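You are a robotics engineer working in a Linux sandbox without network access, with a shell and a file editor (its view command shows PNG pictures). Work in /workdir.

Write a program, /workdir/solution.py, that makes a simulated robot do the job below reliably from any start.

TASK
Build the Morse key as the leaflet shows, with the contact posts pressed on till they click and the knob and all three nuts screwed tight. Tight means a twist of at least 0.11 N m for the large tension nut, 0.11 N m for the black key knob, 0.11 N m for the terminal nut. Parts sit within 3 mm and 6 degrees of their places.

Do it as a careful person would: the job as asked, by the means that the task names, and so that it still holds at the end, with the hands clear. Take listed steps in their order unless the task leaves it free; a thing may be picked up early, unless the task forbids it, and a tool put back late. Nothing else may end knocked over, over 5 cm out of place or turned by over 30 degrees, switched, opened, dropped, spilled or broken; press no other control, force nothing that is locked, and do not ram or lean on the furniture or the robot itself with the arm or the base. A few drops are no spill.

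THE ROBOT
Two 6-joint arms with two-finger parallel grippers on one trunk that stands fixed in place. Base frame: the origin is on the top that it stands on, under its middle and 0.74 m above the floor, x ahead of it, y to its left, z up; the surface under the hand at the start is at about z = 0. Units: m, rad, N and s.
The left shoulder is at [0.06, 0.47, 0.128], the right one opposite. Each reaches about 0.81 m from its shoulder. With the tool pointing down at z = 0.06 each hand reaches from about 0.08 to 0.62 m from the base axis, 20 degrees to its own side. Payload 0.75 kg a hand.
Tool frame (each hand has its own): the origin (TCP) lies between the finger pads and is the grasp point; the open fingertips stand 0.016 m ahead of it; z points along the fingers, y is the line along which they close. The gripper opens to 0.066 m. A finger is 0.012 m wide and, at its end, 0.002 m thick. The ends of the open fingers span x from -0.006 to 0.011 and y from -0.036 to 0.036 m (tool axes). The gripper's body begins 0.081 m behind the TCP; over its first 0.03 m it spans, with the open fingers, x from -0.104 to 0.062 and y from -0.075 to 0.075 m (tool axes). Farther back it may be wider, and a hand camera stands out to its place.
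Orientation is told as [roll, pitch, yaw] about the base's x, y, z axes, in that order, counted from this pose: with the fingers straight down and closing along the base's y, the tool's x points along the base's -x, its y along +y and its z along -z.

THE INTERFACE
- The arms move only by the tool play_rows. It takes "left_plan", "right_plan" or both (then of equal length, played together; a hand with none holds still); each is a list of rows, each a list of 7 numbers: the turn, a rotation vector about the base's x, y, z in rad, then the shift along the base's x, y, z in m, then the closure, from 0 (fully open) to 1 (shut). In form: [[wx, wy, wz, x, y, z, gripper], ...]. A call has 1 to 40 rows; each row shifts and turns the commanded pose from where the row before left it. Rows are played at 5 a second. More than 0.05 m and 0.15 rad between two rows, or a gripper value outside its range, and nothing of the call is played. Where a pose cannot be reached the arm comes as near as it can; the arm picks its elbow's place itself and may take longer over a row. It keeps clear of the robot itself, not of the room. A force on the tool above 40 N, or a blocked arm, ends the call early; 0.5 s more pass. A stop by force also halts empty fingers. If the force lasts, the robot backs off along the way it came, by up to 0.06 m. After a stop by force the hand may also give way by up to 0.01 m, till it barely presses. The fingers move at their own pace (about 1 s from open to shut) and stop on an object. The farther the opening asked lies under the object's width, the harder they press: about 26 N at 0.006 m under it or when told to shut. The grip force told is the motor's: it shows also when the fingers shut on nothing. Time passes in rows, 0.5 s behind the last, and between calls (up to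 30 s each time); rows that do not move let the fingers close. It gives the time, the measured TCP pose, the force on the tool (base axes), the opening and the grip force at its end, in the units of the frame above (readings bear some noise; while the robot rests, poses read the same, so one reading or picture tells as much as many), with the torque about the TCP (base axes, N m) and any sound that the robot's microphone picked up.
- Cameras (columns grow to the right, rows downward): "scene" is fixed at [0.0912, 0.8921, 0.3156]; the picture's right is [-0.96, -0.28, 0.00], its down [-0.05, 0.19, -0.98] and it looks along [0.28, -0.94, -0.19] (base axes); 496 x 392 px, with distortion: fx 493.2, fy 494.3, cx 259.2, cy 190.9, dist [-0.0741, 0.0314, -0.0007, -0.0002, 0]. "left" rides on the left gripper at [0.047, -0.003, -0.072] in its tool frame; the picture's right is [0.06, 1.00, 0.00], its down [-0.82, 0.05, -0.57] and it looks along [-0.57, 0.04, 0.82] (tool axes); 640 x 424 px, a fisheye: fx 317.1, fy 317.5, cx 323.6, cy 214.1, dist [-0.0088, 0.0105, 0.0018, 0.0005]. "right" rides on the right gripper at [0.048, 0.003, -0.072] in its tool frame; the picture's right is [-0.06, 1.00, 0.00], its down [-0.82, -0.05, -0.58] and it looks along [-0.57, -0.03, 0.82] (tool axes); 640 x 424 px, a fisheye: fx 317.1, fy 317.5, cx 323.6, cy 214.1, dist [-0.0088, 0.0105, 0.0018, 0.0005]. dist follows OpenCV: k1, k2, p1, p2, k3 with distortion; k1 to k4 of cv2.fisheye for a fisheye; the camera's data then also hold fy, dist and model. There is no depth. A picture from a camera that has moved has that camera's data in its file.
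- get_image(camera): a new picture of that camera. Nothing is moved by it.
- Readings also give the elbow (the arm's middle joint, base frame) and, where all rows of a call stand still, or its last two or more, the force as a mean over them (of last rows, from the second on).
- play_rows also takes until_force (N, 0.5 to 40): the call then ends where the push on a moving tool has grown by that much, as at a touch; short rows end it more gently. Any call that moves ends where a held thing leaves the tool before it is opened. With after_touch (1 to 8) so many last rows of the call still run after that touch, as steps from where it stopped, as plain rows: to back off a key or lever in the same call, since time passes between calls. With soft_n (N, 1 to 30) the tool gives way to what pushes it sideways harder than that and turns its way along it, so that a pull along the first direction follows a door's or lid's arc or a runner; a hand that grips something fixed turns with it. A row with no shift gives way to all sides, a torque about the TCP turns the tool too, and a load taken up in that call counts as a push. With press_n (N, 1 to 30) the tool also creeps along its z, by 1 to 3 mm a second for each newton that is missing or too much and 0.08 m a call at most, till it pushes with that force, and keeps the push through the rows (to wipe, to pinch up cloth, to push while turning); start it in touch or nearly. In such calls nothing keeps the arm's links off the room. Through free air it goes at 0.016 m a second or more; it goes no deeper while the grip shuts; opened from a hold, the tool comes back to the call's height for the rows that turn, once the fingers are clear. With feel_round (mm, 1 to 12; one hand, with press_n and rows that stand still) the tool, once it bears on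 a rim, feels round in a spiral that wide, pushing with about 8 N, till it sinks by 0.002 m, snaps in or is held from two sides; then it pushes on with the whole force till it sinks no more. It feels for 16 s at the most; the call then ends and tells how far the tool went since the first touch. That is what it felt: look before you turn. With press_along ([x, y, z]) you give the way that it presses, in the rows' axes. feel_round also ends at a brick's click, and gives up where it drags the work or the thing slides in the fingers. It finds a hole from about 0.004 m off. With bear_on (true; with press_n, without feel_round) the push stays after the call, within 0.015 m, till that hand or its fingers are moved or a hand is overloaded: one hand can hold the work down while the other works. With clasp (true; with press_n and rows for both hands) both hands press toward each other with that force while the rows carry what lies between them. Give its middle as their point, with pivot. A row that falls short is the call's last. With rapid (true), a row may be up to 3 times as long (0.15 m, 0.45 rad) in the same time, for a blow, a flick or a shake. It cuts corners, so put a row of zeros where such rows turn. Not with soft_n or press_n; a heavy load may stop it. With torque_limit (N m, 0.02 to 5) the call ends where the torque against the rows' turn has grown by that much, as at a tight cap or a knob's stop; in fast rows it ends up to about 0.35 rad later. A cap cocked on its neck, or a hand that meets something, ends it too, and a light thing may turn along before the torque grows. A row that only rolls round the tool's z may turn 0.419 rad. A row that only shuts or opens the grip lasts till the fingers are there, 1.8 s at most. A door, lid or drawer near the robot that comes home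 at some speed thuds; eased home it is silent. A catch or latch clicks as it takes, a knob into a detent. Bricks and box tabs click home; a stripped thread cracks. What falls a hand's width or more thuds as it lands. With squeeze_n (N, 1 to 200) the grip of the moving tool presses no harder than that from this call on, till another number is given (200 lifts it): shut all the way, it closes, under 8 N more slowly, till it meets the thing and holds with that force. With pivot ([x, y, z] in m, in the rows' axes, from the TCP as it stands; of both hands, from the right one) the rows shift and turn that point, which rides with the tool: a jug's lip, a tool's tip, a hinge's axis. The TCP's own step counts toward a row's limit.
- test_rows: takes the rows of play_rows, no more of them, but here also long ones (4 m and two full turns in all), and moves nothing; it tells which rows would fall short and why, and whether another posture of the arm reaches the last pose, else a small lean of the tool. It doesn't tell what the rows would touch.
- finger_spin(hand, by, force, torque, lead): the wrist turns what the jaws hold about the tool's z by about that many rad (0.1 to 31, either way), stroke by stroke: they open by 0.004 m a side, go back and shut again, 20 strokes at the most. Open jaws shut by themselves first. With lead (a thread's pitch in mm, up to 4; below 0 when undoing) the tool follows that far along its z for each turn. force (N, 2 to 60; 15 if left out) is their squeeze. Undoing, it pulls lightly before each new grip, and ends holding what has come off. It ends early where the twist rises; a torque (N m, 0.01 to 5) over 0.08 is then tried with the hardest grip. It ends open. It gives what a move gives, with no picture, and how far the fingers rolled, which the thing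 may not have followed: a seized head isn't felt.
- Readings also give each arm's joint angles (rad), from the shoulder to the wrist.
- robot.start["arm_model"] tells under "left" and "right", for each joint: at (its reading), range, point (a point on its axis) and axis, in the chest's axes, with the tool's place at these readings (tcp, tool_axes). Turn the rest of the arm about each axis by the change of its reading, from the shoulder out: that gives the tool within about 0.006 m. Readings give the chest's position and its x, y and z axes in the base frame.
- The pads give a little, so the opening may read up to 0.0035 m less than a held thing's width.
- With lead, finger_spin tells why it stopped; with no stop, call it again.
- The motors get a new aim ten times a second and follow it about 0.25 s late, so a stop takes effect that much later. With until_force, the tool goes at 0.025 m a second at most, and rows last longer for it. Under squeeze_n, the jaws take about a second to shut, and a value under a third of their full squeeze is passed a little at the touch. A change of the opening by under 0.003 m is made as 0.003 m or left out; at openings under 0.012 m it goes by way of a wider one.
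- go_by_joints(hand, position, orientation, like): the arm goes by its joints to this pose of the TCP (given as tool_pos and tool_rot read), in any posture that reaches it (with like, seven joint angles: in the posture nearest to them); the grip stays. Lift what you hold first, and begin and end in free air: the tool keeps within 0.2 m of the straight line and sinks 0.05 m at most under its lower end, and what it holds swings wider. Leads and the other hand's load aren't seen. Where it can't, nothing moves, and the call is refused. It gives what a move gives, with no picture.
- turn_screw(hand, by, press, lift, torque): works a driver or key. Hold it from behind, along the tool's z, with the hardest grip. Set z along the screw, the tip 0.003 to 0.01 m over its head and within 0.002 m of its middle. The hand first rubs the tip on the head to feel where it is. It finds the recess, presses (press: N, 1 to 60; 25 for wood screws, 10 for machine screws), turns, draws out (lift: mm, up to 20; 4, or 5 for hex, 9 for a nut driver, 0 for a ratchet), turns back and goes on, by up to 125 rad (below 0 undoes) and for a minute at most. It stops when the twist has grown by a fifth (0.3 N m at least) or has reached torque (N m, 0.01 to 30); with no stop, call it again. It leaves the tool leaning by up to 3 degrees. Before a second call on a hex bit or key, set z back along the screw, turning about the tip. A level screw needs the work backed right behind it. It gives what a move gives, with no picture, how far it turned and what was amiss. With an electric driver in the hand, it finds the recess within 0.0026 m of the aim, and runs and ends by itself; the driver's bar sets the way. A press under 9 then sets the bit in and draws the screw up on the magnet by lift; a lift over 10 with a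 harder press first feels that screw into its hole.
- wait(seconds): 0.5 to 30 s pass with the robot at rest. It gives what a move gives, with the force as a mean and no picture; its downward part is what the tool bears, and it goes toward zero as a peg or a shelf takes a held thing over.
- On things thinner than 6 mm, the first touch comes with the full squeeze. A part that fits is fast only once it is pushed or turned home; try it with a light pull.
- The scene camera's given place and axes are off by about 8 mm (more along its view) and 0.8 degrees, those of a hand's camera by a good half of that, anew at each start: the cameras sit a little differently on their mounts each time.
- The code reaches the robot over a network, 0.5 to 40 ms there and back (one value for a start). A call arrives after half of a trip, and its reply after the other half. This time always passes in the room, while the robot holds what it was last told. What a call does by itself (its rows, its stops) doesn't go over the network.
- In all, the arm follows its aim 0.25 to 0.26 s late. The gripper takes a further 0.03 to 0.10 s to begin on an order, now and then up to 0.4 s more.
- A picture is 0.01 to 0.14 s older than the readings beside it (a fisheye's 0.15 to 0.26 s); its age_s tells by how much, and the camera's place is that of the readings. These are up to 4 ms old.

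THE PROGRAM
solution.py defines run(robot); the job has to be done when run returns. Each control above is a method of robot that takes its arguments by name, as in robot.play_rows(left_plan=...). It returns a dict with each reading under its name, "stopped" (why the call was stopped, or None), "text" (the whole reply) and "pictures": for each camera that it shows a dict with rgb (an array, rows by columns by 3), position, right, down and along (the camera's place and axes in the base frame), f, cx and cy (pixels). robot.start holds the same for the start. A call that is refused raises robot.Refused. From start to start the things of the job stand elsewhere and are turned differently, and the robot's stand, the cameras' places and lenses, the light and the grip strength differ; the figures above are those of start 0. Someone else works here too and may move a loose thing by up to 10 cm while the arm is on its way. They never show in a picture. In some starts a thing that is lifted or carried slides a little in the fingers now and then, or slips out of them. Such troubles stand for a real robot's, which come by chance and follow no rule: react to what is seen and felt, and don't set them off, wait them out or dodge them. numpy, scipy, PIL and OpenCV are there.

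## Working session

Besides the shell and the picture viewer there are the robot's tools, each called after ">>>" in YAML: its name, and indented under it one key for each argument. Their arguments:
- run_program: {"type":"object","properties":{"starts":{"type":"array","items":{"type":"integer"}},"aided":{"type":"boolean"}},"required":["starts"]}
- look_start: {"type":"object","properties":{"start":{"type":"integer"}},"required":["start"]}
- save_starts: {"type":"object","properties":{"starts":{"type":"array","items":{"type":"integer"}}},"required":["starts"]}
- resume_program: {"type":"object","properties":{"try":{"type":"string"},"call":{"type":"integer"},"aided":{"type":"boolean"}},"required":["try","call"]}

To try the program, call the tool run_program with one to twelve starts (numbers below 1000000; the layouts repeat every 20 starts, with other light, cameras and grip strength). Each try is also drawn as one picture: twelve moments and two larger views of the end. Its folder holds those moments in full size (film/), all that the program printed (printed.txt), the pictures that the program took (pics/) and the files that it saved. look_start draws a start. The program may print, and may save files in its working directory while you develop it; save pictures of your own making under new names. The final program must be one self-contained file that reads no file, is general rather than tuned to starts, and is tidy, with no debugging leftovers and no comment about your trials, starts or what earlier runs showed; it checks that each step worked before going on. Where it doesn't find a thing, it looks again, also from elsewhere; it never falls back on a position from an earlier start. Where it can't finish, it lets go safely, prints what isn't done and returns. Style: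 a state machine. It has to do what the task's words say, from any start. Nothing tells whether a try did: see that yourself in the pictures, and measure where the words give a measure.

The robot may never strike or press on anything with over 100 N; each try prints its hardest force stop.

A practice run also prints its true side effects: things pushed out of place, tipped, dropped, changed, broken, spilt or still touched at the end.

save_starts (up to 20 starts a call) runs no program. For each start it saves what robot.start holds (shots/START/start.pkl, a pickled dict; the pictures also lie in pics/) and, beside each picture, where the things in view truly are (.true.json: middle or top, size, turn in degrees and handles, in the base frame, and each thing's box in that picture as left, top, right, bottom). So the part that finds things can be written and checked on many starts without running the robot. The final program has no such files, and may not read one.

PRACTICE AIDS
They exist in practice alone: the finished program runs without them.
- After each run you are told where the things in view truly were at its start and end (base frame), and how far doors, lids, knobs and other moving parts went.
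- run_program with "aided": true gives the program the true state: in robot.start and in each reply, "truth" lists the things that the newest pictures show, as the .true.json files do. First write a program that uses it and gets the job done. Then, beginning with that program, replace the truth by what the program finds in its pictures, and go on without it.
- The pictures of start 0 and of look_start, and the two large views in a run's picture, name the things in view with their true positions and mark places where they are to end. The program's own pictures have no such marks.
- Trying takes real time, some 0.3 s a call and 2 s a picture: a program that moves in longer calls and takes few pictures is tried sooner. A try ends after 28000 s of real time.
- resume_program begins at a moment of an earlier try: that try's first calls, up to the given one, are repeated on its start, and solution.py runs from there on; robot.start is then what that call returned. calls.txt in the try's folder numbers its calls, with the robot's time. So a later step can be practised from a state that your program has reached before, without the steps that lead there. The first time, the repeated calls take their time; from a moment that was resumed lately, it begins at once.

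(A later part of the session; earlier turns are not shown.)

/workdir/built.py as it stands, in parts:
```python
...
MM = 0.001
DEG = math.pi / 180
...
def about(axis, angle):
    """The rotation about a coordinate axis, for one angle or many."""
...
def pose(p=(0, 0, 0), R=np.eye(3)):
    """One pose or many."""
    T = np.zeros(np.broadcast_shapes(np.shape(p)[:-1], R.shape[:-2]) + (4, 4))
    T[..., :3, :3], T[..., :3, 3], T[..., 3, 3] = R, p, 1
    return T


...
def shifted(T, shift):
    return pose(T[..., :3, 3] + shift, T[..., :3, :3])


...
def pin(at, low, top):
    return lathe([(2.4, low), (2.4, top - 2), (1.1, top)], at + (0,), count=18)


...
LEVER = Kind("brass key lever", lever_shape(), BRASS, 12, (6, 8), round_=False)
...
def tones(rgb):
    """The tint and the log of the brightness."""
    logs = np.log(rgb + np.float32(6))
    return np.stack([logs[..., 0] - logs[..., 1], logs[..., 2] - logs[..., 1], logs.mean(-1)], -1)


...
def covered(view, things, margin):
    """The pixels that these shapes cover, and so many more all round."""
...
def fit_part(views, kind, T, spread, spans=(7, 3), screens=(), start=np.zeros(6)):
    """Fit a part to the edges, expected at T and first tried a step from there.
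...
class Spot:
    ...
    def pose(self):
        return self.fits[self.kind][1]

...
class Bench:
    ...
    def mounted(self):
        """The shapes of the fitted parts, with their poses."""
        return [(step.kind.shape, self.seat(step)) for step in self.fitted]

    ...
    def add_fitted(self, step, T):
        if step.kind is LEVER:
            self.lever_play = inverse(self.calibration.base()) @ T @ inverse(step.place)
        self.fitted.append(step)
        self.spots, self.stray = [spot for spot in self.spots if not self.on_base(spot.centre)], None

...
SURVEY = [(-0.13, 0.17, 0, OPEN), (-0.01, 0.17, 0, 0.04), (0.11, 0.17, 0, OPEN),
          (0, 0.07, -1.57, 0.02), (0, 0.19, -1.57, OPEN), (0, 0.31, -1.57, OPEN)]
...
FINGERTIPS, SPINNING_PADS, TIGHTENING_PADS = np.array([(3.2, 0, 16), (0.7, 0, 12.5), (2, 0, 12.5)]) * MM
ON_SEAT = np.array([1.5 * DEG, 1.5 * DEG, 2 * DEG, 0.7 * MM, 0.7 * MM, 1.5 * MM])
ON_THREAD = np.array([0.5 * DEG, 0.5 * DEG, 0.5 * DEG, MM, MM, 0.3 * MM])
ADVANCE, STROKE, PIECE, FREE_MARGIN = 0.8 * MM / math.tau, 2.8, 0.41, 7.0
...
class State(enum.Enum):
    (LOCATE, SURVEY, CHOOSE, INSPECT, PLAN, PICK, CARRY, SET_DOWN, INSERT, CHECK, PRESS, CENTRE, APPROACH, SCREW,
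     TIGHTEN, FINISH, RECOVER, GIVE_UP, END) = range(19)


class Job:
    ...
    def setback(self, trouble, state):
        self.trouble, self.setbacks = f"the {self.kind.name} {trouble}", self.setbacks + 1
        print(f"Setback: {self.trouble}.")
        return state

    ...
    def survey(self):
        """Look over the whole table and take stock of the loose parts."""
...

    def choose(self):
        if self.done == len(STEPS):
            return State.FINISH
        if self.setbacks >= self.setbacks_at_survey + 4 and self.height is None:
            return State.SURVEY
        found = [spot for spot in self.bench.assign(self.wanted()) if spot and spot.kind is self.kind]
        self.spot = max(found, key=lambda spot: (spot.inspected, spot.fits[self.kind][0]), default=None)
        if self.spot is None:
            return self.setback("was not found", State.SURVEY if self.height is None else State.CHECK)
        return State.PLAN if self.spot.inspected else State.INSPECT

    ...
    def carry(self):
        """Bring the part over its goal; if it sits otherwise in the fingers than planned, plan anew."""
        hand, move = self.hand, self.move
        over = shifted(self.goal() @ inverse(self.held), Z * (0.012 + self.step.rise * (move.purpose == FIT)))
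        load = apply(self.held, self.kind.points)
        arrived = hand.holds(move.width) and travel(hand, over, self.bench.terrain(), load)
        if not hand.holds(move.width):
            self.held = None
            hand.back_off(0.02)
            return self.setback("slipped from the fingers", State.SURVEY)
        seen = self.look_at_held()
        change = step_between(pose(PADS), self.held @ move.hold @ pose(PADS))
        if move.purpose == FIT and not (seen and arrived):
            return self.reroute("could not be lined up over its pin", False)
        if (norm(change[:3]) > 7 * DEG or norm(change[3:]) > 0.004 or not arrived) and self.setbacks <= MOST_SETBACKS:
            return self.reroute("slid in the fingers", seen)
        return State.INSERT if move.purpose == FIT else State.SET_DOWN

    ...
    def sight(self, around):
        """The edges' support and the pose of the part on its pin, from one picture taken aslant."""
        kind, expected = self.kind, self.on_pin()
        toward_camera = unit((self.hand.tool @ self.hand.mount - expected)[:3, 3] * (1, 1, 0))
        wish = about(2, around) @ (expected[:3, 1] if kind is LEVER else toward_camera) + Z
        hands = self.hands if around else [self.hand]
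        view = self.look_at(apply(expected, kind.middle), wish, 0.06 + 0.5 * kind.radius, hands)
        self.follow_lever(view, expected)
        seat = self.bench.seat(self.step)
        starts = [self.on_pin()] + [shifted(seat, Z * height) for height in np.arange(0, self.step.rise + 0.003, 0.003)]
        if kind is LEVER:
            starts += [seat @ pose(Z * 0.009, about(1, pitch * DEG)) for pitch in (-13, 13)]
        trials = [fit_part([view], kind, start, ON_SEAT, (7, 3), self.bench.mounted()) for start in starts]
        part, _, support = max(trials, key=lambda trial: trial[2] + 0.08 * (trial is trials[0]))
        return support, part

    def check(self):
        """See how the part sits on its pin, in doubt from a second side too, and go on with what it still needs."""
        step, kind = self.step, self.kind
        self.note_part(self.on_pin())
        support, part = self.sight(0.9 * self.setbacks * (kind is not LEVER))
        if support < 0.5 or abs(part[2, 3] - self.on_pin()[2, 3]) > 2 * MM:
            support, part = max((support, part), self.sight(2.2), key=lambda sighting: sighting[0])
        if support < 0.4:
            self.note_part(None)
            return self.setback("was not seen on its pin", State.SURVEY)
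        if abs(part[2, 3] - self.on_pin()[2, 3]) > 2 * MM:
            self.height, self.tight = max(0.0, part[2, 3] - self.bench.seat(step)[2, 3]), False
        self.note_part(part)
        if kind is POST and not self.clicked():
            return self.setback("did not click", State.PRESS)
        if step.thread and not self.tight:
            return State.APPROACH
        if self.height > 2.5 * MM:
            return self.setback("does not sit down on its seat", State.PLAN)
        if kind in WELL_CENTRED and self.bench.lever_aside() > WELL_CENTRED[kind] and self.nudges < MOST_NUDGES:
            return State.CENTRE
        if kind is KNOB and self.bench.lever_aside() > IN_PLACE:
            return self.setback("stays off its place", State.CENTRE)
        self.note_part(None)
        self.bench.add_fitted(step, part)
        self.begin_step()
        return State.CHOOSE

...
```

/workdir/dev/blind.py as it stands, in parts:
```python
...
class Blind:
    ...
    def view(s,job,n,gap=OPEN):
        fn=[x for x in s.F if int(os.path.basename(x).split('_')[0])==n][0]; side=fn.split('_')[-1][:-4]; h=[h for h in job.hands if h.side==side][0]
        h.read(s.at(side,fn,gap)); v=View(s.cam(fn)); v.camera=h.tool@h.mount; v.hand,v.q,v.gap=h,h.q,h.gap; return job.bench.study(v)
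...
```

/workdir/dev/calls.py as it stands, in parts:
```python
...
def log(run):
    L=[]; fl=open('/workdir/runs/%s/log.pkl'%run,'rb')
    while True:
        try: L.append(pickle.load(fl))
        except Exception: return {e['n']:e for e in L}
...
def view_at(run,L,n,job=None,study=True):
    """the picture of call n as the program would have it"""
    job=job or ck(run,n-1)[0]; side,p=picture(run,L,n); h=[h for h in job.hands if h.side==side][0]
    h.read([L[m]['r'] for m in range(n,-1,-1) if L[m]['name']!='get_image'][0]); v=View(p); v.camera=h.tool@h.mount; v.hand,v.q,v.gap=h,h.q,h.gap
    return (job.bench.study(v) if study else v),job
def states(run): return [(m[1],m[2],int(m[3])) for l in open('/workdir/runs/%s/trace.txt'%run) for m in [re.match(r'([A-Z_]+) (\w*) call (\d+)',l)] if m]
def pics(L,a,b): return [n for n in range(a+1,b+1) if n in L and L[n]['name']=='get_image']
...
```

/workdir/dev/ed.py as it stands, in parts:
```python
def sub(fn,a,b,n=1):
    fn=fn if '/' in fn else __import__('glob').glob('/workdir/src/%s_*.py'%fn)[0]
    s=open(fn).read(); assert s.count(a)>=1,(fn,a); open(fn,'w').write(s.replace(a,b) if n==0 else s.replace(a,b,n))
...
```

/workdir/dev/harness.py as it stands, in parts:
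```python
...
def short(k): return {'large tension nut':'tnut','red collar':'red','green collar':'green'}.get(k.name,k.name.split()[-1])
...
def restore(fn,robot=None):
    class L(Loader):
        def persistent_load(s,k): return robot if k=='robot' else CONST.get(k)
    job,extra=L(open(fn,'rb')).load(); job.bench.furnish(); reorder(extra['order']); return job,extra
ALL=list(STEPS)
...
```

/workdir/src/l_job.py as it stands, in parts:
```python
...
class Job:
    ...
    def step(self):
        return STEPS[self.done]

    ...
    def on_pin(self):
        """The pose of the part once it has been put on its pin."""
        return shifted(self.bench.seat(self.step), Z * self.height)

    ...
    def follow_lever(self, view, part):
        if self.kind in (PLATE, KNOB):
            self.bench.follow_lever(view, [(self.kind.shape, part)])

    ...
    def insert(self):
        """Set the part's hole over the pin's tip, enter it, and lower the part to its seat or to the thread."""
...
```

```bash
cd /workdir && cat src/h_parts.py
```

```text
# --------------------------------------------------------------------------
# Finding the loose parts
# --------------------------------------------------------------------------

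# A tint is (log red/green, log blue/green), counted from the board's. Each colour spans a line between two tints.
PAINT_TINTS = [((-0.05, 0.095), (-0.08, 0.2)), ((0.0, -0.33), (0.2, -0.78)), ((0.55, 0.06), (1.1, 0.15)),
               ((-0.5, -0.17), (-0.95, -0.42)), ((0.29, -0.03), (0.36, -0.05))]
GROUND_TINTS = [((0, 0), (-0.27, 0.05)), ((0, 0), (0.18, -0.18)), ((-0.14, 0.135), (-0.17, 0.135))]
TINT_STEP = 0.01


def paint_table():
    """For each tint, how surely it is each paint (0 to 255)."""
    tints = (np.indices((256, 256)).transpose(1, 2, 0) - 128) * TINT_STEP
    distances = []
    for a, b in np.array(PAINT_TINTS + GROUND_TINTS):
        share = np.clip((tints - a) @ (b - a) / ((b - a) @ (b - a)), 0, 1)
        distances.append(np.linalg.norm(tints - a - share[..., None] * (b - a), axis=-1))
    own = distances[:len(PAINT_TINTS)]
    others = [np.min(distances[:k] + distances[k + 1:], 0) for k in range(len(own))]
    return np.stack([255 * np.clip(0.5 + (b - a) / (b + a), 0, 1) for a, b in zip(own, others)], -1).astype(np.uint8)


PAINT_TABLE = paint_table()


def tones(rgb):
    """The tint and the log of the brightness."""
    logs = np.log(rgb + np.float32(6))
    return np.stack([logs[..., 0] - logs[..., 1], logs[..., 2] - logs[..., 1], logs.mean(-1)], -1)


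def board_tone(view):
    x, y = np.meshgrid(np.linspace(-0.13, 0.13, 40), np.linspace(-0.28, 0.28, 80))
    pixels = view.project(np.stack([x, y, np.full(x.shape, BOARD_TOP)], -1)[(np.abs(x) > 0.1) | (np.abs(y) > 0.075)])
    pixels = pixels[view.shows(pixels)]
    return np.median(tones(view.sample(view.rgb, pixels)), 0) if len(pixels) > 60 else None


def covered(view, things, margin):
    """The pixels that these shapes cover, and so many more all round."""
    image = np.zeros_like(view.free)
    for shape, T in things:
        for solid in shape.solids:
            points = apply(inverse(view.camera) @ T, np.vstack([solid.edges[:, 0], solid.corners]))
            pixels = view.pixels(points[points[:, 2] > 0.2 * np.linalg.norm(points, axis=1)])
            if len(pixels) > 2:
                cv2.fillConvexPoly(image, cv2.convexHull(np.round(pixels).astype(np.int32)), 1)
    return cv2.dilate(image, np.ones((2 * margin + 1,) * 2, np.uint8)) > 0


def sort_paints(view, white, known, base):
    """Give a view its paints, and the pixels that known things leave clear (on the base, those that are not black)."""
    tone = tones(cv2.GaussianBlur(view.rgb.astype(np.float32), (0, 0), 0.8)) - white
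    index = np.clip(np.round(tone[..., :2] / TINT_STEP) + 128, 0, 255).astype(int)
    view.white, view.paints = white, PAINT_TABLE[index[..., 0], index[..., 1]].transpose(2, 0, 1).copy()
    clear = (view.free > 0) & ~covered(view, known, 3)
    face = clear & covered(view, [(BASE_FACE, base)], 0)
    bright = tone[..., 2] > np.median(tone[face, 2]) + 0.35 if face.any() else face
    coloured = view.paints[BRASS:].max(0) > 170
    view.clear = np.uint8(clear & (~covered(view, [(BASE, base)], 2) | face & (bright | coloured)))


def find_leaflet(views):
    place = lambda x: [inverse(view.camera) @ flat_pose(x) for view in views]
    probe = lambda poses, span: [Probes(view, LEAFLET, local, span, greener_outside)
                                 for view, local in zip(views, poses)]
    found = adjust(probe, place, (BOARD_HALF[0] + 0.035, 0, 0), np.array([0.015, 0.05, 2 * DEG]), (70, 30, 10, 4))[0]
    return flat_pose(found - X * 1.5 * MM)


def find_blobs(views, terrain, searched):
    """The patches of each paint at the places that are to be searched, as points two millimetres apart."""
    x, y = np.meshgrid(np.arange(-0.27, 0.24, 2 * MM), np.arange(-0.45, 0.45, 2 * MM), indexing="ij")
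    points = np.stack([x, y, 0 * x], -1)
    points[..., 2] = np.minimum(terrain.under(points), BASE_TOP) + 7 * MM
    votes, total = np.zeros((len(PAINT_TINTS),) + x.shape), np.full(x.shape, 0.33 ** -4)
    for view in views:
        pixels = view.project(points)
        weight = view.sample(view.clear, pixels) / np.square(np.square(points - view.camera[:3, 3]).sum(-1))
        votes += [weight * view.sample(paint, pixels) / 255 for paint in view.paints]
        total += weight
    for paint, share in enumerate(votes / total * searched(points)):
        labels, _ = ndimage.label(ndimage.gaussian_filter(share, 0.7) > 0.36)
        for label in np.flatnonzero(np.bincount(labels.ravel())[1:] >= 8) + 1:
            yield paint, points[labels == label]


def nearest_views(views, centre, reach):
    """The two to four views that show a spot best."""
    around = centre + reach * np.array([0 * X, X, -X, Y, -Y])
    shown = [np.mean(2 * v.sample(v.clear, v.project(around)) + v.shows(v.project(around))) for v in views]
    worth = [share ** 2 / norm(centre - view.camera[:3, 3]) for share, view in zip(shown, views)]
    ranked = zip(np.argsort(worth)[::-1], (0, 0.02, 0.62, 0.62))
    return [views[k] for k, least in ranked if worth[k] >= least * max(worth)]


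def hollowness(view, T):
    """How much darker than its rim the end of a post shows in the middle, if that end faces the camera."""
    if unit(T[:3, 3] - view.camera[:3, 3]) @ T[:3, 2] < 0.3:
        return 0.0
    rings = np.array([apply(T, circle(radius * MM, 0 * Z, count=16)) for radius in (0.8, 1.8, 2.6, 5.2)])
    light = tones(view.sample(view.rgb, view.project(rings)))[..., 2]
    return np.percentile(light[-1], 30) - np.sort(light[:-1], None)[:10].mean()


def end_bonus(views, kind, T):
    """A post's bore and a nut's neck add little to the outlines, so a pose that shows them wins a near tie."""
    if kind is POST:
        return 0.2 * np.clip(max(hollowness(view, T) for view in views), 0, 1)
    return 0.16 * (kind in (NUT, TENSION_NUT) and T[2, 2] < -0.99)


WALL, TOP, HOLE = 1, 2, 3
OVEREXPOSED = 250


class Patch:
    """A part's paint round a spot as several views show it, laid flat on a level."""

    def __init__(self, views, kind, centre):
        half = 0.016 + 1.15 * max(kind.radius, kind.height)
        self.views, self.centre, self.cell = views, centre, max(0.6 * MM, half / 85)
        self.middle, self.most = round(half / self.cell), round(0.009 / self.cell)
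        offsets = (np.indices((2 * self.middle + 1,) * 2)[::-1].transpose(1, 2, 0) - self.middle) * self.cell
        pixels = [view.project(centre + np.dstack([offsets, 0 * offsets[..., 0]])) for view in views]
        self.clear = np.array([view.sample(view.clear, p) for view, p in zip(views, pixels)], np.float32)
        self.paint = self.clear * np.float32([view.sample(view.paints[kind.paint], p) / 255
                                              for view, p in zip(views, pixels)])
        colours = np.array([view.sample(view.rgb, p) for view, p in zip(views, pixels)])
        self.tones = np.array([tones(colour) - view.white for view, colour in zip(views, colours)])
        self.clear = np.where(colours[..., 1] > OVEREXPOSED, self.paint, self.clear)

    def draw(self, shape, poses):
        """For each view, what shows where: holes, faces that mirror the sky, and walls that may mirror the ground."""
        images = np.zeros(self.paint.shape, np.uint8)
        for view, T, image in zip(self.views, poses, images):
            eye, own_eye = view.camera[:3, 3], apply(inverse(T), view.camera[:3, 3])

            def fill(points, value):
                rays = apply(T, points) - eye
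                cast = eye + rays * (self.centre[2] - eye[2]) / rays[:, 2:]
                cast = (cast - self.centre)[:, :2] / self.cell + self.middle
                cv2.fillConvexPoly(image, cv2.convexHull(np.round(cast * 8).astype(np.int32)), value, cv2.LINE_4, 3)

            for solid in sorted(shape.solids, key=lambda s: -norm(s.corners.mean(0) - own_eye)):
                fill(solid.corners, WALL)
                sight = unit(own_eye - solid.spots)
                facing = (sight * solid.normals).sum(1, keepdims=True)
                skyward = np.flatnonzero((facing[:, 0] > 0) & ((2 * facing * solid.normals - sight) @ T[2, :3] > 0.1))
                if len(skyward):
                    fill(np.vstack([solid.faces[k] for k in skyward]), TOP)
            for mouth in shape.rims:
                if unit(own_eye - mouth[0, 0]) @ mouth[0, 2] > 0.35:
                    fill(mouth[:, 0], HOLE)
        return images

    def best_shift(self, shape, T):
        """How much paint and little else a shape can cover when shifted, and its pose then."""
        most = self.most
        images = self.draw(shape, [T] * len(self.views))[:, most:-most, most:-most]
        weights = np.float32([[0, 0], [1, 0.25], [1, 1], [1, 0]])
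        gain = sum(cv2.matchTemplate(np.dstack([paint, paint - clear]), weights[image], cv2.TM_CCORR)
                   for paint, clear, image in zip(self.paint, self.clear, images))
        row, column = np.unravel_index(gain.argmax(), gain.shape)
        return gain.max(), shifted(T, np.array([column - most, row - most, 0]) * self.cell)

    def widened(self, masks, by):
        wide = 2 * round(by / self.cell) + 1
        return ndimage.maximum_filter(masks, (1, wide, wide))

    def agreement(self, kind, poses):
        """How well a part's outlines, holes and tone agree with the pictures (about 1 at best)."""
        images = self.draw(kind.shape, poses)
        inside, holes = images > 0, (images == HOLE) & (self.clear > 0)
        lacking = ((self.clear - self.paint) * np.array([0, 0.25, 0.35 if kind is SPRING else 1, 0])[images]).sum()
        score = (self.paint * inside).sum() / ((self.paint * self.widened(inside, 5 * MM)).sum() + lacking + 30)
        mouths = self.widened(holes, 2 * MM) & inside & ~holes & (self.clear > 0)
        for light, hole, mouth in zip(self.tones[..., 2], holes, mouths):
            if min(hole.sum(), mouth.sum()) > 3:
                darker = np.median(light[mouth]) - np.percentile(light[hole], 35)
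                score += np.clip(darker - 0.2, -0.3, 0.3) * 0.5 / len(images)
        tops = (images == TOP) & (self.paint > 0.5)
        if kind.tone and tops.any():
            off_tone = (np.median(self.tones[tops], 0)[1:] - kind.tone) / (0.03, 0.3)
            score -= 0.02 * np.minimum(np.square(off_tone), 9).sum()
        return score


def resting_poses(kind, centre, direction, levels):
    """The ways in which a part may lie about here, each with whether it then rests on one level alone."""
    if kind is LEVER:
        turns = [(about(2, direction + end + d * DEG) @ about(0, roll * DEG), roll == 0)
                 for end in (0, math.pi) for d in (-4, 0, 4) for roll in (0, -30, 30)]
    else:
        tilts = {tilt: 16 if kind.round else 24 for tilt in kind.rests}
        if len(levels) > 1:
            tilts.update({tilt: 12 for tilt in (25, 55, 125, 155) if tilt < max(kind.rests)})
        turns = [(about(2, math.tau * k / count) @ about(1, tilt * DEG), tilt in kind.rests)
                 for tilt, count in tilts.items() for k in range(1 if kind.round and tilt % 180 == 0 else count)]
    underside = kind.shape.solids[0].corners if kind is LEVER else kind.shape.corners
    for (R, flat), level in itertools.product(turns, levels):
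        yield pose(np.r_[(centre - R @ kind.middle)[:2], level - (underside @ R[2]).min()], R), flat


def fit_part(views, kind, T, spread, spans=(7, 3), screens=(), start=np.zeros(6)):
    """Fit a part to the edges, expected at T and first tried a step from there.

    Each view may be a little off, most in depth.
    Returns the part's pose, its pose for each view, and the edges' support.
    """
    centred, back = T @ pose(kind.middle), pose(-kind.middle)
    eyes = inverse(np.array([view.camera for view in views]))
    sights = [centred[:3, 3] - view.camera[:3, 3] for view in views]
    frames = np.array([norm(sight) * turn_onto(Z, unit(sight)) for sight in sights])
    sideways = 0.004 if len(views) > 1 else 1e-5
    each = lambda x: shifted(moved(centred, x[:6]) @ back, (frames @ x[6:].reshape(-1, 3, 1))[..., 0])
    hiding = [[(shape, eye @ place) for shape, place in screens] for eye in eyes]
    probe = lambda poses, span: [Probes(view, kind.shape, local, span, screens=own)
                                 for view, local, own in zip(views, poses, hiding)]
    spread = np.r_[spread, [sideways, sideways, 0.012] * len(views)]
    first = np.r_[start, np.zeros(3 * len(views))]
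    step, _, support = adjust(probe, lambda x: eyes @ each(x), first, spread, spans, 0 * first)
    support = np.concatenate(support)
    return moved(centred, step[:6]) @ back, each(step), support.sum() / (len(support) + 3)


LEVELS = (0.0, BOARD_TOP, 0.018, BASE_TOP)
FLAT = np.array([0.2 * DEG, 0.2 * DEG, 8 * DEG, 2.5 * MM, 2.5 * MM, 0.15 * MM])
LEANING = np.r_[[8 * DEG] * 3, [2.5 * MM] * 3]
NEARLY = np.array([0.3 * DEG, 0.3 * DEG, 4 * DEG, 2.5 * MM, 2.5 * MM, 0.3 * MM])
Fit = collections.namedtuple("Fit", "rank score pose flat")


def recognise(views, kind, centre, direction, terrain, earlier):
    """The best pose of a part of this kind at a spot, with its score; poses found earlier are tried too."""
    reach = max(kind.radius, kind.height / 2) + 0.006
    if kind is LEVER:
        heights = terrain.under(centre + np.outer(np.linspace(-reach, reach, 40), heading(direction)))
        heights = heights[heights >= heights[17:23].min()]
    else:
        heights = terrain.under(centre + np.vstack([circle(share * reach, np.zeros(3)) for share in (0.3, 0.6, 1)]))
    levels = [level for level in LEVELS if np.abs(heights - level).min() < 0.6 * MM] or [BOARD_TOP]
    patch = Patch(nearest_views(views, centre, 0.7 * kind.radius), kind, centre)
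    trials = []
    for T, flat in resting_poses(kind, centre, direction, levels):
        gain, T = patch.best_shift(kind.shape, T)
        trials.append((gain - 2 * abs(gain) * terrain.unrest(kind, T) - 0.1 * abs(gain) * (not flat), T, flat))
    trials.sort(key=lambda trial: -trial[0])

    def fits_from(T, flat):
        for spread, penalty in [(FLAT, 0)] * flat + [(LEANING, 0.07)] * (len(levels) > 1 or not flat):
            found, poses, support = fit_part(patch.views, kind, T, spread, (12, 6, 3) if kind is LEVER else (8, 5, 3))
            score = patch.agreement(kind, poses) + 0.5 * (support - 0.6) - penalty - terrain.unrest(kind, found)
            yield Fit(score + 0.3 * support + end_bonus(patch.views, kind, found), score, found, spread is FLAT)

    fits, tried = [Fit(-1.0, -1.0, trials[0][1], False)], []
    for T in earlier:
        fits += fits_from(T, min(abs(angle_between(T[:3, 2], Z) / DEG - tilt) for tilt in kind.rests) < 2)
    for gain, T, flat in trials:
        likely = len(tried) < 13 and gain >= 0.55 * trials[0][0] and not any(alike(kind, T, other) for other in tried)
        if likely:
            tried.append(T)
        # Glare can hide the paint of a level top, so a round part is always tried standing.
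        if likely or (kind.round and abs(T[2, 2]) > 0.999):
            fits += fits_from(T, flat)
    for fit in sorted(fits, key=lambda fit: -fit.rank)[:3]:
        for T in [fit.pose] + [fit.pose @ kind.end_for_end] * (kind is POST):
            fits += fits_from(T, fit.flat)
    best = max(fits, key=lambda fit: fit.rank)
    return best.score, best.pose


def confirm(view, kind, T):
    """The score and pose of a part that is expected close to pose T."""
    patch = Patch([view], kind, apply(T, kind.middle))
    options = []
    for start in (T, patch.best_shift(kind.shape, T)[1]):
        found, poses, support = fit_part([view], kind, start, NEARLY, (12, 6, 3))
        options.append((patch.agreement(kind, poses) + 0.5 * (support - 0.6), found))
    score, found = max(options, key=lambda option: option[0])
    if kind is POST:
        other_way = fit_part([view], kind, found @ kind.end_for_end, NEARLY, (12, 6, 3))[0]
        score *= hollowness(view, other_way) < 0.55
    return score, found


def alike(kind, A, B):
    cosine = A[:3, 2] @ B[:3, 2]
    same_way = max(cosine, -cosine * kind.two_way) > 0.95 and (kind.round or A[:3, 0] @ B[:3, 0] > 0.88)
    return same_way and abs(apply(A, kind.middle)[2] - apply(B, kind.middle)[2]) < 0.005
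```

```bash
cd /workdir && cat dev/calls.py; sed -n 378,394p runs/039_start154/trace.txt | cut -c1-150; sed -n 414,432p runs/039_start154/trace.txt | cut -c1-200; echo; grep -n -B22 -A40 "does not sit" runs/039_start164/trace.txt | grep -v " reg True" | cut -c1-170
```

```text
"""calls.py run a b side: per-call true tool pose (by the nearest checkpoint's calibration)."""
import sys; sys.path.insert(0,'/workdir/dev')
from harness import *
def log(run):
    L=[]; fl=open('/workdir/runs/%s/log.pkl'%run,'rb')
    while True:
        try: L.append(pickle.load(fl))
        except Exception: return {e['n']:e for e in L}
def ck(run,n):
    fs=sorted(glob.glob('/workdir/runs/%s/ck/*.pkl'%run),key=os.path.getmtime); return restore([x for x in fs if int(os.path.basename(x)[:4])<=n][-1])
def picture(run,L,n):
    (side,p),=L[n]['r']['pictures'].items(); k=sum(1 for m in L if 0<m<n and L[m]['name']=='get_image')
    fs=sorted((x for x in glob.glob('/workdir/runs/%s/pics/*.png'%run) if not os.path.basename(x).startswith('000_')),key=lambda x:int(os.path.basename(x).split('_')[0]))
    assert side in fs[k]; return side,dict(p,rgb=cv2.imread(fs[k])[...,::-1].copy())
def view_at(run,L,n,job=None,study=True):
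    """the picture of call n as the program would have it"""
    job=job or ck(run,n-1)[0]; side,p=picture(run,L,n); h=[h for h in job.hands if h.side==side][0]
    h.read([L[m]['r'] for m in range(n,-1,-1) if L[m]['name']!='get_image'][0]); v=View(p); v.camera=h.tool@h.mount; v.hand,v.q,v.gap=h,h.q,h.gap
    return (job.bench.study(v) if study else v),job
def states(run): return [(m[1],m[2],int(m[3])) for l in open('/workdir/runs/%s/trace.txt'%run) for m in [re.match(r'([A-Z_]+) (\w*) call (\d+)',l)] if m]
def pics(L,a,b): return [n for n in range(a+1,b+1) if n in L and L[n]['name']=='get_image']
def grid_save(ims,cols,fn):
    ims=ims+[0*ims[0]]*(-len(ims)%cols); cv2.imwrite(fn,np.vstack([np.hstack(ims[i:i+cols]) for i in range(0,len(ims),cols)])[...,::-1])
def overlay(v,items,c,half,n=330,gain=True):
    im,proj=look_at(v,c,half,n); im=bright(im) if gain else im
    for sh,T in items:
        P=apply(T,sh.edges[sh.seen_from(apply(inverse(T),v.camera[:3,3])),0])
        for u in proj(P): cv2.circle(im,tuple(int(x) for x in np.round(u*8)),7,(255,0,255),-1,cv2.LINE_AA,3)
    return im
if __name__=='__main__':
    run,a,b=sys.argv[1],int(sys.argv[2]),int(sys.argv[3]); L=log(run); job,ex=ck(run,a)
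    for n in range(a,b+1):
        e=L[n]; r=e['r']
        if e['name']=='get_image':
            print(n,'pic',' '.join('%s t%d y%d z%s'%(f((np.array(t['centre'])-ex['kit'])*1e3,0),t['tilt'],t['yaw'],t['foot_top_z']) for t in r.get('truth',[]) if t['name']==job.kind.name)); continue
        (k,rows),=e['kw'].items(); h=[h for h in job.hands if k.startswith(h.side)][0]; h.read(r); S=np.sum(rows,0)
        print(n,h.side[0],len(rows),'cmd',f(S[3:6]*1e3),'tip',f(apply(h.tool,(.0032,0,.016))*1e3),'F',r[h.side+'_ft_force'],'tw %.2f gap %.1f q5 %.2f'%(h.twist,h.gap*1e3,h.q[5]),' '.join(l for l in r['text'].split('\n') if l.startswith(('heard','stopped'))))
   grip 15.9 32.8
   roll 5.60 tw 0.01 gap 15.4 [-0.7 -0.0 -0.1] at 4.45 lag 8
SCREW nut call 520 sim 726 real 2016 cpu 73
   #523 reg True [0.0 -0.0 0.0 0.2 0.2 -0.0] base [-1.9 -2.3 -2.6]
   fit nut 0.69 [0.1 -0.2 0.0 0.0 0.1 0.0] true [58 32 48] t0 y82
   settle 5 [1.1 -0.5 -0.1 -0.1 -0.1 -0.2]
   grip 15.7 33.4
   roll 2.77 tw 0.02 gap 15.4 [0.3 -0.7 0.3] at 4.89 lag 20
   roll 0.41 tw 0.07 gap 15.4 [-0.3 -0.1 -0.0] at 4.95 lag 15
   roll 0.41 tw 0.06 gap 15.4 [-0.4 0.0 -0.1] at 5.01 lag 14
   roll 0.41 tw 0.03 gap 15.4 [-0.7 1.2 0.1] at 5.08 lag 8
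   roll 0.41 tw 0.06 gap 15.4 [-0.2 0.2 -0.1] at 5.15 lag 15
   roll 0.41 tw 0.05 gap 15.4 [-0.2 0.3 0.0] at 5.21 lag 8
   roll 0.41 tw 0.01 gap 15.4 [-0.0 0.3 0.0] at 5.28 lag 12
   roll 0.38 tw 0.02 gap 15.4 [0.2 0.1 0.0] at 5.34 lag 11
   !!538 stopped in row 1 (left hand): the force on the tool passed its limit at 40 N (the readings are from after the stop); the commanded pose is no
SCREW nut call 539 sim 747 real 2081 cpu 73
   roll 0.41 tw 0.04 gap 15.7 [-0.1 -0.7 0.1] at 5.55 lag 11
   roll 0.41 tw 0.04 gap 15.7 [-0.1 -0.4 -0.1] at 5.62 lag 8
   roll 0.41 tw 0.02 gap 15.7 [-0.6 -0.6 -0.0] at 5.68 lag 10
   roll 0.41 tw 0.05 gap 15.4 [-0.6 -0.1 -0.1] at 5.75 lag 12
   roll 0.41 tw 0.03 gap 15.4 [-0.2 0.2 -0.0] at 5.81 lag 8
   roll 0.41 tw 0.08 gap 15.1 [-0.4 0.4 0.0] at 5.88 lag 16
   roll 0.41 tw 0.18 gap 15.4 [-0.4 0.7 -0.2] at 5.94 lag 18
   !!581 stopped in row 1 (right hand): the force on the tool passed its limit at 40 N (the readings are from after the stop); the commanded pose is now the measured one
TIGHTEN nut call 582 sim 797 real 2204 cpu 74
   #584 reg True [-0.1 -0.1 -0.1 0.1 -0.3 0.1] base [-2.4 -0.9 -0.2]
   fit nut 0.69 [-0.2 0.3 0.0 -0.2 -0.2 0.0] true [55 37 46] t0 y-113
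   settle 7 [0.1 -1.3 0.0 0.7 0.4 2.3]
   grip 15.4 32.5
   roll 0.41 tw 0.29 gap 15.9 [0.9 -0.8 -0.6] at 6.01 lag 17
TIGHTEN nut call 595 sim 809 real 2235 cpu 74
   #597 reg True [0.1 -0.1 0.0 -0.1 -0.4 0.2] base [-2.3 -0.9 -0.5]
   fit nut 0.75 [-0.1 0.2 -0.0 -0.4 -0.0 0.0] true [55 37 46] t0 y-128
   settle 7 [-0.3 -0.3 0.0 -0.5 0.0 0.5]
   grip 16.2 32.6

223-   plan Lfit 1.9(0,-18>-18)
224-PICK green call 289 sim 460 real 1177 cpu 55
226-   confirm 1.08 [3.4 272.2 15.0] t0 d105 by [-0.7 -0.9 0.0] true [3 273 15] t0 y-178
227-   settle 4 [-0.2 0.4 0.3 -0.0 -0.0 0.4]
228-   grip 13.6 30.7
229-CARRY green call 298 sim 473 real 1197 cpu 55
230-   held 0.70 [0.3 -1.2 0.1 0.2 -0.1 -1.4] gap 13.6 [58.6 38.1 68.7] t1 d-52 true [58 39 68] t0 y41
232-INSERT green call 300 sim 478 real 1208 cpu 55
233-   settle 1 [-0.2 -0.1 -0.1 0.0 -0.4 -0.8]
234-   held 0.75 [0.3 -0.2 0.2 0.2 -0.0 -0.4] gap 13.6 [58.4 36.7 58.6] t0 d-133 true [57 38 57] t1 y41
236-   settle 0 [0.7 0.0 -0.1 0.1 -0.2 0.1]
237-    push 2 [0.2 -0.2 -3.4] F [2.3, -3.4, 4.7]
238-   dip 2 [1.1 0.4 -0.1 -0.3 0.6 -0.2] F [2.3, -3.4, 4.7]
239-   lower 1 [0.2 0.2 0.2 0.4 0.6 0.8] F [2.7, -5.6, 8.8] 
240-CHECK green call 310 sim 488 real 1238 cpu 55
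242-   sight 0.76 [0.6 0.3 -0.0 0.4 -0.5 10.5] [58.5 37.5 45.4] t1 d-61 true [57 39 35] t0 y41
244-   sight 0.74 [-1.3 0.7 -0.1 -0.3 0.3 -0.8] [57.4 38.2 34.1] t2 d62 true [57 39 35] t0 y41
245:   SETBACK the green collar does not sit down on its seat
246-PLAN green call 314 sim 496 real 1252 cpu 56
247-   plan Rfit 1.1(0,-6>-6)
248-PICK green call 314 sim 496 real 1253 cpu 56
250-   confirm 0.26 [60.4 39.1 45.2] t1 d-62 by [1.9 1.6 -0.2] true [57 39 35] t0 y41
251-   SETBACK the green collar was not where it had been seen
252-INSPECT green call 317 sim 507 real 1271 cpu 56
255-   review False green 1.00
256-   SETBACK the green collar was not found
257-CHECK green call 322 sim 524 real 1300 cpu 56
259-   sight 0.68 [-0.4 0.1 0.1 0.9 0.7 -7.2] [58.8 38.9 38.3] t0 d76 true [57 39 35] t0 y41
261-   sight 0.75 [0.0 -1.1 0.0 0.1 0.2 -10.8] [58.0 38.2 34.6] t1 d-179 true [57 39 35] t0 y41
262-INSPECT nut call 326 sim 532 real 1314 cpu 57
265-   review True nut 1.05 bush 0.80 [-120.9 -29.6 16.4] t0 d-59 true [-121 -29 17] t0 y55
266-PLAN nut call 330 sim 541 real 1331 cpu 59
267-   plan Rfit 0.0(0,0>0)
268-PICK nut call 330 sim 541 real 1331 cpu 59
270-   confirm 0.96 [-121.3 -30.4 16.4] t0 d-81 by [-0.4 -0.8 -0.0] true [-121 -29 17] t0 y55
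271-   settle 1 [-0.4 0.2 0.1 -0.3 -0.2 0.3]
272-   grip 15.5 31.0
273-CARRY nut call 337 sim 559 real 1361 cpu 59
274-   held 0.72 [0.2 0.1 0.0 -0.0 -0.1 0.7] gap 15.4 [58.6 -37.3 70.6] t0 d-152 true [58 -36 71] t0 y46
276-INSERT nut call 339 sim 562 real 1370 cpu 59
277-   settle 2 [-0.2 -0.0 -0.0 -0.3 -0.7 -0.0]
278-   held 0.70 [-0.1 0.0 0.0 0.0 0.0 -0.0] gap 15.4 [58.6 -38.6 60.4] t0 d95 true [58 -38 61] t0 y46
280-   settle 4 [-0.1 0.0 -0.0 0.2 0.0 -0.1]
281-   dip 1 [-0.6 0.3 0.1 -0.3 -0.4 -2.2] F [-12.0, -12.3, 0.5]
282-   lower 1 [-0.0 -0.1 0.1 -0.2 -0.6 0.5] F [16.3, 17.5, 1.3] 
283-CHECK nut call 353 sim 576 real 1411 cpu 59
285-   sight 0.75 [-0.7 -0.1 0.0 -0.3 -0.2 -0.4] [59.1 -38.4 50.9] t1 d96 true [58 -37 51] t0 y47
```

```bash
cd /workdir && cat > tmp/absent.py <<'E'
import sys; sys.path.insert(0,'/workdir/dev')
from calls import *
PAIRS={0:[2],1:[4,5],2:[3],3:[8],4:[6],5:[7],8:[9,10],9:[12],10:[11]}
def trials(job,view,step,height):
    kind=step.kind; seat=job.bench.seat(step)
    starts=[shifted(seat,Z*height)]+[shifted(seat,Z*h) for h in np.arange(0,step.rise+0.003,0.003)]
    if kind is LEVER: starts+=[seat@pose(Z*0.009,about(1,p*DEG)) for p in(-13,13)]
    tr=[fit_part([view],kind,s,ON_SEAT,(7,3),job.bench.mounted()) for s in starts]
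    return seat,tr
def paint(view,job,kind,T):
    inside=covered(view,[(kind.shape,T)],0); inside=cv2.erode(np.uint8(inside),np.ones((5,5),np.uint8))>0
    inside&=view.free>0
    if not inside.any(): return 0,0
    light=tones(view.rgb[inside].astype(np.float32))[:,2]-view.white[2]
    return view.paints[kind.paint][inside].mean()/255,np.median(light)
out=[]
for run in sys.argv[1:]:
    L=log(run); S=states(run)
    for (a,b) in zip(S,S[1:]):
        if a[0]!='CHECK': continue
        P=pics(L,a[2],b[2])
        fs=glob.glob('/workdir/runs/%s/ck/%04d_CHECK.pkl'%(run,a[2]))
        if not fs or not P: continue
        for n in P:
            job,ex=restore(fs[0])
            if job.kind in(NUT,KNOB,TENSION_NUT) and job.tight and n==P[0] and job.kind is not NUT: continue
            v,_=view_at(run,L,n,job); job.follow_lever(v,job.on_pin())
            k=job.done
            def show(tag,step,h):
                seat,tr=trials(job,v,step,h); best=max(tr,key=lambda t:t[2]+0.08*(t is tr[0]))
                print(run[-3:],n,tag,short(step.kind),'sup %.2f h %.1f paint %.2f light %.2f'%(best[2],(best[0][2,3]-seat[2,3])*1e3,*paint(v,job,step.kind,best[1][0])),flush=True)
            show('present',job.step,job.height)
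            job.bench.add_fitted(job.step,job.on_pin())
            for m in PAIRS.get(k,[]): show('absent',STEPS[m],STEPS[m].thread)
E
(timeout 550 python tmp/absent.py 039_start153 039_start154 039_start155 039_start156 039_start157 039_start158 > tmp/abs1.txt 2>&1 &) ; timeout 550 python tmp/absent.py 039_start159 039_start160 039_start161 039_start162 039_start163 039_start164 > tmp/abs2.txt 2>&1; sleep 5; tail -3 tmp/abs2.txt; cat tmp/abs1.txt tmp/abs2.txt | python -c "
import sys,collections,numpy as np
D=collections.defaultdict(list)
for l in sys.stdin:
    w=l.split()
    if len(w)==12: D[w[3],w[2]].append([float(w[i]) for i in (5,7,9,11)])
for k in sorted(D):
    a=np.array(D[k]); print(k,len(a),'sup',np.percentile(a[:,0],(0,50,100)),'h',np.percentile(a[:,1],(0,50,100)).round(1),'paint',np.percentile(a[:,2],(0,50,100)).round(2),'light',np.percentile(a[:,3],(0,50,100)).round(2))
"
```

```text
164 777 absent tnut sup 0.28 h 5.3 paint 0.16 light -0.20
164 809 present tnut sup 0.77 h 4.4 paint 0.99 light -0.45
164 978 present knob sup 0.72 h 5.2 paint 0.77 light -1.26
('bush', 'absent') 12 sup [0.26 0.31 0.35] h [-1.6 -0.4  1.7] paint [0.11 0.26 0.4 ] light [-0.83 -0.32  0.59]
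('bush', 'present') 12 sup [0.64 0.7  0.76] h [-0.4  0.2  0.6] paint [0.77 0.8  0.98] light [-0.22  0.06  0.34]
('cradle', 'absent') 13 sup [0.11 0.21 0.3 ] h [-0.6  0.3  1.1] paint [0.   0.   0.04] light [-1.26 -0.97 -0.63]
('cradle', 'present') 12 sup [0.55  0.685 0.73 ] h [-0.8 -0.2  0.1] paint [0.88 0.94 0.94] light [-1.16 -0.74 -0.6 ]
('green', 'absent') 15 sup [0.37 0.41 0.49] h [-1.4 -1.1 -0.5] paint [0.   0.   0.01] light [-0.66 -0.54 -0.3 ]
('green', 'present') 15 sup [0.68 0.74 0.78] h [-0.7  0.  10.5] paint [0.5  0.79 0.81] light [-0.92 -0.77 -0.14]
('knob', 'absent') 20 sup [0.12 0.18 0.32] h [4.3 5.6 7.8] paint [0.1  0.13 0.18] light [-1.05 -0.98 -0.73]
('knob', 'present') 11 sup [0.68 0.73 0.78] h [4.4 4.8 5.2] paint [0.74 0.77 0.82] light [-1.3  -1.22 -1.09]
('lever', 'absent') 12 sup [0.24 0.33 0.46] h [-1.5 -1.   7.7] paint [0.16 0.22 0.25] light [-1.03 -0.78 -0.59]
('lever', 'present') 12 sup [0.69 0.72 0.77] h [-0.6  0.2  0.7] paint [0.53 0.88 0.91] light [-0.64 -0.38  0.42]
('nut', 'absent') 27 sup [0.14 0.22 0.48] h [-3.1  3.7  5.5] paint [0.01 0.04 0.23] light [-0.98 -0.47 -0.13]
('nut', 'present') 50 sup [0.69  0.755 0.88 ] h [-0.5  0.4  4.8] paint [0.7  0.82 0.96] light [-0.52 -0.06  0.73]
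('plate', 'absent') 12 sup [0.1  0.15 0.21] h [-0.8 -0.2  1.2] paint [0. 0. 0.] light [-0.42 -0.22  0.14]
('plate', 'present') 20 sup [0.67 0.71 0.82] h [-0.3 -0.   0.3] paint [0.92 0.94 0.95] light [-1.13 -1.02 -0.69]
('post', 'present') 29 sup [0.65 0.76 0.81] h [-1.  -0.6  0.4] paint [0.51 0.69 0.87] light [-1.03 -0.84 -0.19]
('red', 'absent') 15 sup [0.4  0.44 0.57] h [-3.5 -1.  -0.1] paint [0. 0. 0.] light [-0.76 -0.58 -0.26]
('red', 'present') 12 sup [0.68 0.74 0.75] h [-0.2  0.   0.3] paint [0.77 0.79 0.8 ] light [-0.9  -0.81 -0.71]
('spring', 'absent') 14 sup [0.13 0.27 0.38] h [-0.4  0.7 47.3] paint [0.04 0.43 0.56] light [-1.24 -0.99  0.01]
('spring', 'present') 13 sup [0.61 0.68 0.8 ] h [-2.  -1.3 -0.4] paint [0.71 0.87 0.94] light [-0.92 -0.62 -0.46]
('tnut', 'absent') 12 sup [0.15 0.25 0.35] h [-1.7  4.2  5.5] paint [0.01 0.14 0.52] light [-0.48 -0.24  0.33]
('tnut', 'present') 11 sup [0.76 0.79 0.82] h [4.4 4.6 5.1] paint [0.99 1.   1.  ] light [-0.5  -0.38  0.07]
```

```bash
cd /workdir && rm -rf tmp/src_039 && cp -r src tmp/src_039 && python - <<'E'
import sys; sys.path.insert(0,'dev')
from ed import *
sub('h','''def alike(kind, A, B):''','''def fit_on_pin(view, kind, T, screens):
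    """The score and pose of a part expected at T; edges count for less where they do not bound the part's paint."""
    found, poses, support = fit_part([view], kind, T, ON_SEAT, (7, 3), screens)
    inside = ndimage.minimum_filter(covered(view, [(kind.shape, poses[0])], 0), 5) & (view.free > 0)
    painted = view.paints[kind.paint][inside].sum() / (255 * inside.sum() + 1)
    return support * np.interp(painted, (0.1, 0.65), (0.5, 1)), found


def alike(kind, A, B):''')
sub('l','ON_SEAT = np.array([1.5 * DEG, 1.5 * DEG, 2 * DEG, 0.7 * MM, 0.7 * MM, 1.5 * MM])\n','')
sub('h','Fit = collections.namedtuple','ON_SEAT = np.array([1.5 * DEG, 1.5 * DEG, 2 * DEG, 0.7 * MM, 0.7 * MM, 1.5 * MM])\nFit = collections.namedtuple')
sub('l','''        trials = [fit_part([view], kind, start, ON_SEAT, (7, 3), self.bench.mounted()) for start in starts]
        part, _, support = max(trials, key=lambda trial: trial[2] + 0.08 * (trial is trials[0]))
        return support, part
''','''        trials = [fit_on_pin(view, kind, start, self.bench.mounted()) for start in starts]
        return max(trials, key=lambda trial: trial[0] + 0.08 * (trial is trials[0]))
''')
sub('l','''"""The edges' support and the pose of the part on its pin, from one picture taken aslant."""''','''"""The score and pose of the part on its pin, from one picture taken aslant."""''')
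sub('l','''        support, part = self.sight(0.9 * self.setbacks * (kind is not LEVER))
        if support < 0.5 or abs(part[2, 3] - self.on_pin()[2, 3]) > 2 * MM:
            support, part = max((support, part), self.sight(2.2), key=lambda sighting: sighting[0])
        if support < 0.4:
''','''        score, part = self.sight(0.9 * self.setbacks * (kind is not LEVER))
        if score < 0.5 or abs(part[2, 3] - self.on_pin()[2, 3]) > 2 * MM:
            score, part = max((score, part), self.sight(2.2), key=lambda sighting: sighting[0])
        if score < 0.42:
''')
sub('l','return self.setback("slipped from the fingers", State.SURVEY)','return self.setback("slipped from the fingers", State.SEARCH)')
sub('l','''    def choose(self):
''','''    def search(self):
        """A dropped part may lie anywhere, and it may also have fallen onto its pin."""
        self.survey()
        self.height = self.step.thread
        return State.CHECK

    def choose(self):
''')
sub('l','''    (LOCATE, SURVEY, CHOOSE, INSPECT, PLAN, PICK, CARRY, SET_DOWN, INSERT, CHECK, PRESS, CENTRE, APPROACH, SCREW,
     TIGHTEN, FINISH, RECOVER, GIVE_UP, END) = range(19)''','''    (LOCATE, SURVEY, SEARCH, CHOOSE, INSPECT, PLAN, PICK, CARRY, SET_DOWN, INSERT, CHECK, PRESS, CENTRE, APPROACH,
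     SCREW, TIGHTEN, FINISH, RECOVER, GIVE_UP, END) = range(20)''')
E
python dev/build.py; python dev/names.py; awk 'length>120' built.py; sed -n '/^def outlook/,$p' src/j_plan.py
cat > tmp/absent.py <<'E'
import sys; sys.path.insert(0,'/workdir/dev')
from calls import *
PAIRS={0:[2],1:[4,5],2:[3],3:[8],4:[6],5:[7],8:[9,10],9:[12],10:[11]}
PAIRS={ALL[k]:[ALL[m] for m in v] for k,v in PAIRS.items()}
def trials(job,view,step,height):
    kind=step.kind; seat=job.bench.seat(step)
    starts=[shifted(seat,Z*height)]+[shifted(seat,Z*h) for h in np.arange(0,step.rise+0.003,0.003)]
    if kind is LEVER: starts+=[seat@pose(Z*0.009,about(1,p*DEG)) for p in(-13,13)]
    return seat,[fit_on_pin(view,kind,s,job.bench.mounted()) for s in starts]
class StateLoader(Loader):
    def find_class(s,m,n): return (lambda v:State.CHECK) if n=='State' else super().find_class(m,n)
import harness; harness.Loader=StateLoader
for run in sys.argv[1:]:
    L=log(run); S=states(run)
    for (a,b) in zip(S,S[1:]):
        if a[0]!='CHECK': continue
        P=pics(L,a[2],b[2])
        fs=glob.glob('/workdir/runs/%s/ck/%04d_CHECK.pkl'%(run,a[2]))
        if not fs or not P: continue
        for n in P:
            job,ex=restore(fs[0])
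            v,_=view_at(run,L,n,job); job.follow_lever(v,job.on_pin())
            st=job.step
            def show(tag,step,h):
                seat,tr=trials(job,v,step,h); best=max(tr,key=lambda t:t[0]+0.08*(t is tr[0]))
                print(run[:3]+run[9:],n,tag,short(step.kind),'sup %.2f h %.1f'%(best[0],(best[1][2,3]-seat[2,3])*1e3),flush=True)
            show('present',job.step,job.height)
            job.bench.add_fitted(job.step,job.on_pin())
            for m in PAIRS.get(st,[]): show('absent',m,m.thread)
E
R=$(ls runs | grep -E "^(039|027)"); (timeout 540 python tmp/absent.py $(echo "$R" | sed -n '1~2p') > tmp/abs1.txt 2>&1 &) ; timeout 540 python tmp/absent.py $(echo "$R" | sed -n '2~2p') > tmp/abs2.txt 2>&1; sleep 20; tail -3 tmp/abs2.txt; cat tmp/abs1.txt tmp/abs2.txt | python -c "
import sys,collections,numpy as np
D=collections.defaultdict(list)
for l in sys.stdin:
    w=l.split()
    if len(w)==8: D[w[3],w[2]].append([float(w[i]) for i in (5,7)])
for k in sorted(D):
    a=np.array(D[k]); print(k,len(a),'sup',np.percentile(a[:,0],(0,10,50,90,100)).round(2),'h',np.percentile(a[:,1],(0,50,100)).round(1))
"
```

```text
unused run
never set SIZE
never set CORNER
def outlook(hands, terrain, centre, wish, distance, in_use):
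    """A hand, and a pose from which its camera sees a point as nearly as may be from the wished direction."""
    turns = np.array([about(2, yaw) @ about(0, side * DEG) @ tool_axes(0, lean * DEG)
                      for yaw in np.arange(18) * math.pi / 9
                      for side in (0, -20, 20) for lean in (-30, -15, 0, 12, 24, 36)])
    tools = pose(centre, turns) @ pose(-Z * distance)
    options = []
    for hand in hands:
        eye = hand.mount[:3, 3] - Z * distance
        sight = Z * distance + np.outer(np.linspace(0.3, 0.9, 12), eye)
        points, margins = hand_points(OPEN)
        cost = (hand.strain(tools) + 6 * (1 - turns @ unit(eye) @ unit(wish)) + np.square(turns[:, 2, 1] / 0.5)
                + terrain.crowding(tools, np.vstack([points, sight]), np.full(len(points) + len(sight), 2))
                + 0.08 * np.abs(hand.calibration.rough_angles(hand, tools) - hand.q).sum(1))
        options.append((cost.min() + 0.7 * (hand is not in_use), hand, tools[cost.argmin()]))
    return min(options, key=lambda option: option[0])[1:]
039164 947 present tnut sup 0.79 h -0.1
039164 978 present knob sup 0.72 h 5.2
039164 1089 present knob sup 0.71 h -0.0
('bush', 'absent') 24 sup [0.1  0.15 0.2  0.22 0.24] h [-1.6 -0.4  1.7]
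('bush', 'present') 24 sup [0.64 0.65 0.7  0.73 0.76] h [-0.4  0.2  0.7]
('cradle', 'absent') 26 sup [0.05 0.06 0.11 0.14 0.15] h [-0.6  0.4  1.6]
('cradle', 'present') 24 sup [0.55 0.63 0.69 0.71 0.77] h [-1.  -0.2  0.1]
('green', 'absent') 33 sup [0.16 0.19 0.21 0.24 0.25] h [-1.5 -1.1 -0.4]
('green', 'present') 27 sup [0.63 0.67 0.73 0.75 0.76] h [-0.7  0.   3.4]
('knob', 'absent') 32 sup [0.06 0.07 0.09 0.12 0.17] h [3.1 5.6 6.9]
('knob', 'present') 46 sup [0.6  0.66 0.72 0.76 0.79] h [-0.2  2.8  5.6]
('lever', 'absent') 24 sup [0.09 0.16 0.2  0.25 0.26] h [-1.9 -1.1  2.3]
('lever', 'present') 24 sup [0.61 0.69 0.72 0.76 0.78] h [-1.1  0.   0.7]
('nut', 'absent') 51 sup [0.05 0.06 0.09 0.17 0.27] h [-3.   4.4 13.7]
('nut', 'present') 102 sup [0.66 0.72 0.75 0.81 0.89] h [-0.5  0.5  4.8]
('plate', 'absent') 24 sup [0.05 0.06 0.08 0.1  0.11] h [-1.7  0.   1.2]
('plate', 'present') 32 sup [0.67 0.69 0.74 0.8  0.82] h [-0.3  0.   0.4]
('post', 'present') 65 sup [0.58 0.62 0.72 0.81 0.83] h [-1.  -0.6  0.9]
('red', 'absent') 33 sup [0.18 0.2  0.21 0.23 0.3 ] h [-3.5 -1.   0. ]
('red', 'present') 24 sup [0.68 0.7  0.74 0.76 0.77] h [-0.8  0.   0.3]
('spring', 'absent') 32 sup [0.08 0.11 0.21 0.27 0.31] h [-0.8  0.9 42.6]
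('spring', 'present') 26 sup [0.61 0.63 0.68 0.73 0.8 ] h [-2.  -1.2 -0.4]
('tnut', 'absent') 24 sup [0.08 0.08 0.12 0.16 0.31] h [3.2 4.3 5.6]
('tnut', 'present') 46 sup [0.48 0.71 0.78 0.82 0.83] h [-0.5  2.5  5.3]
```

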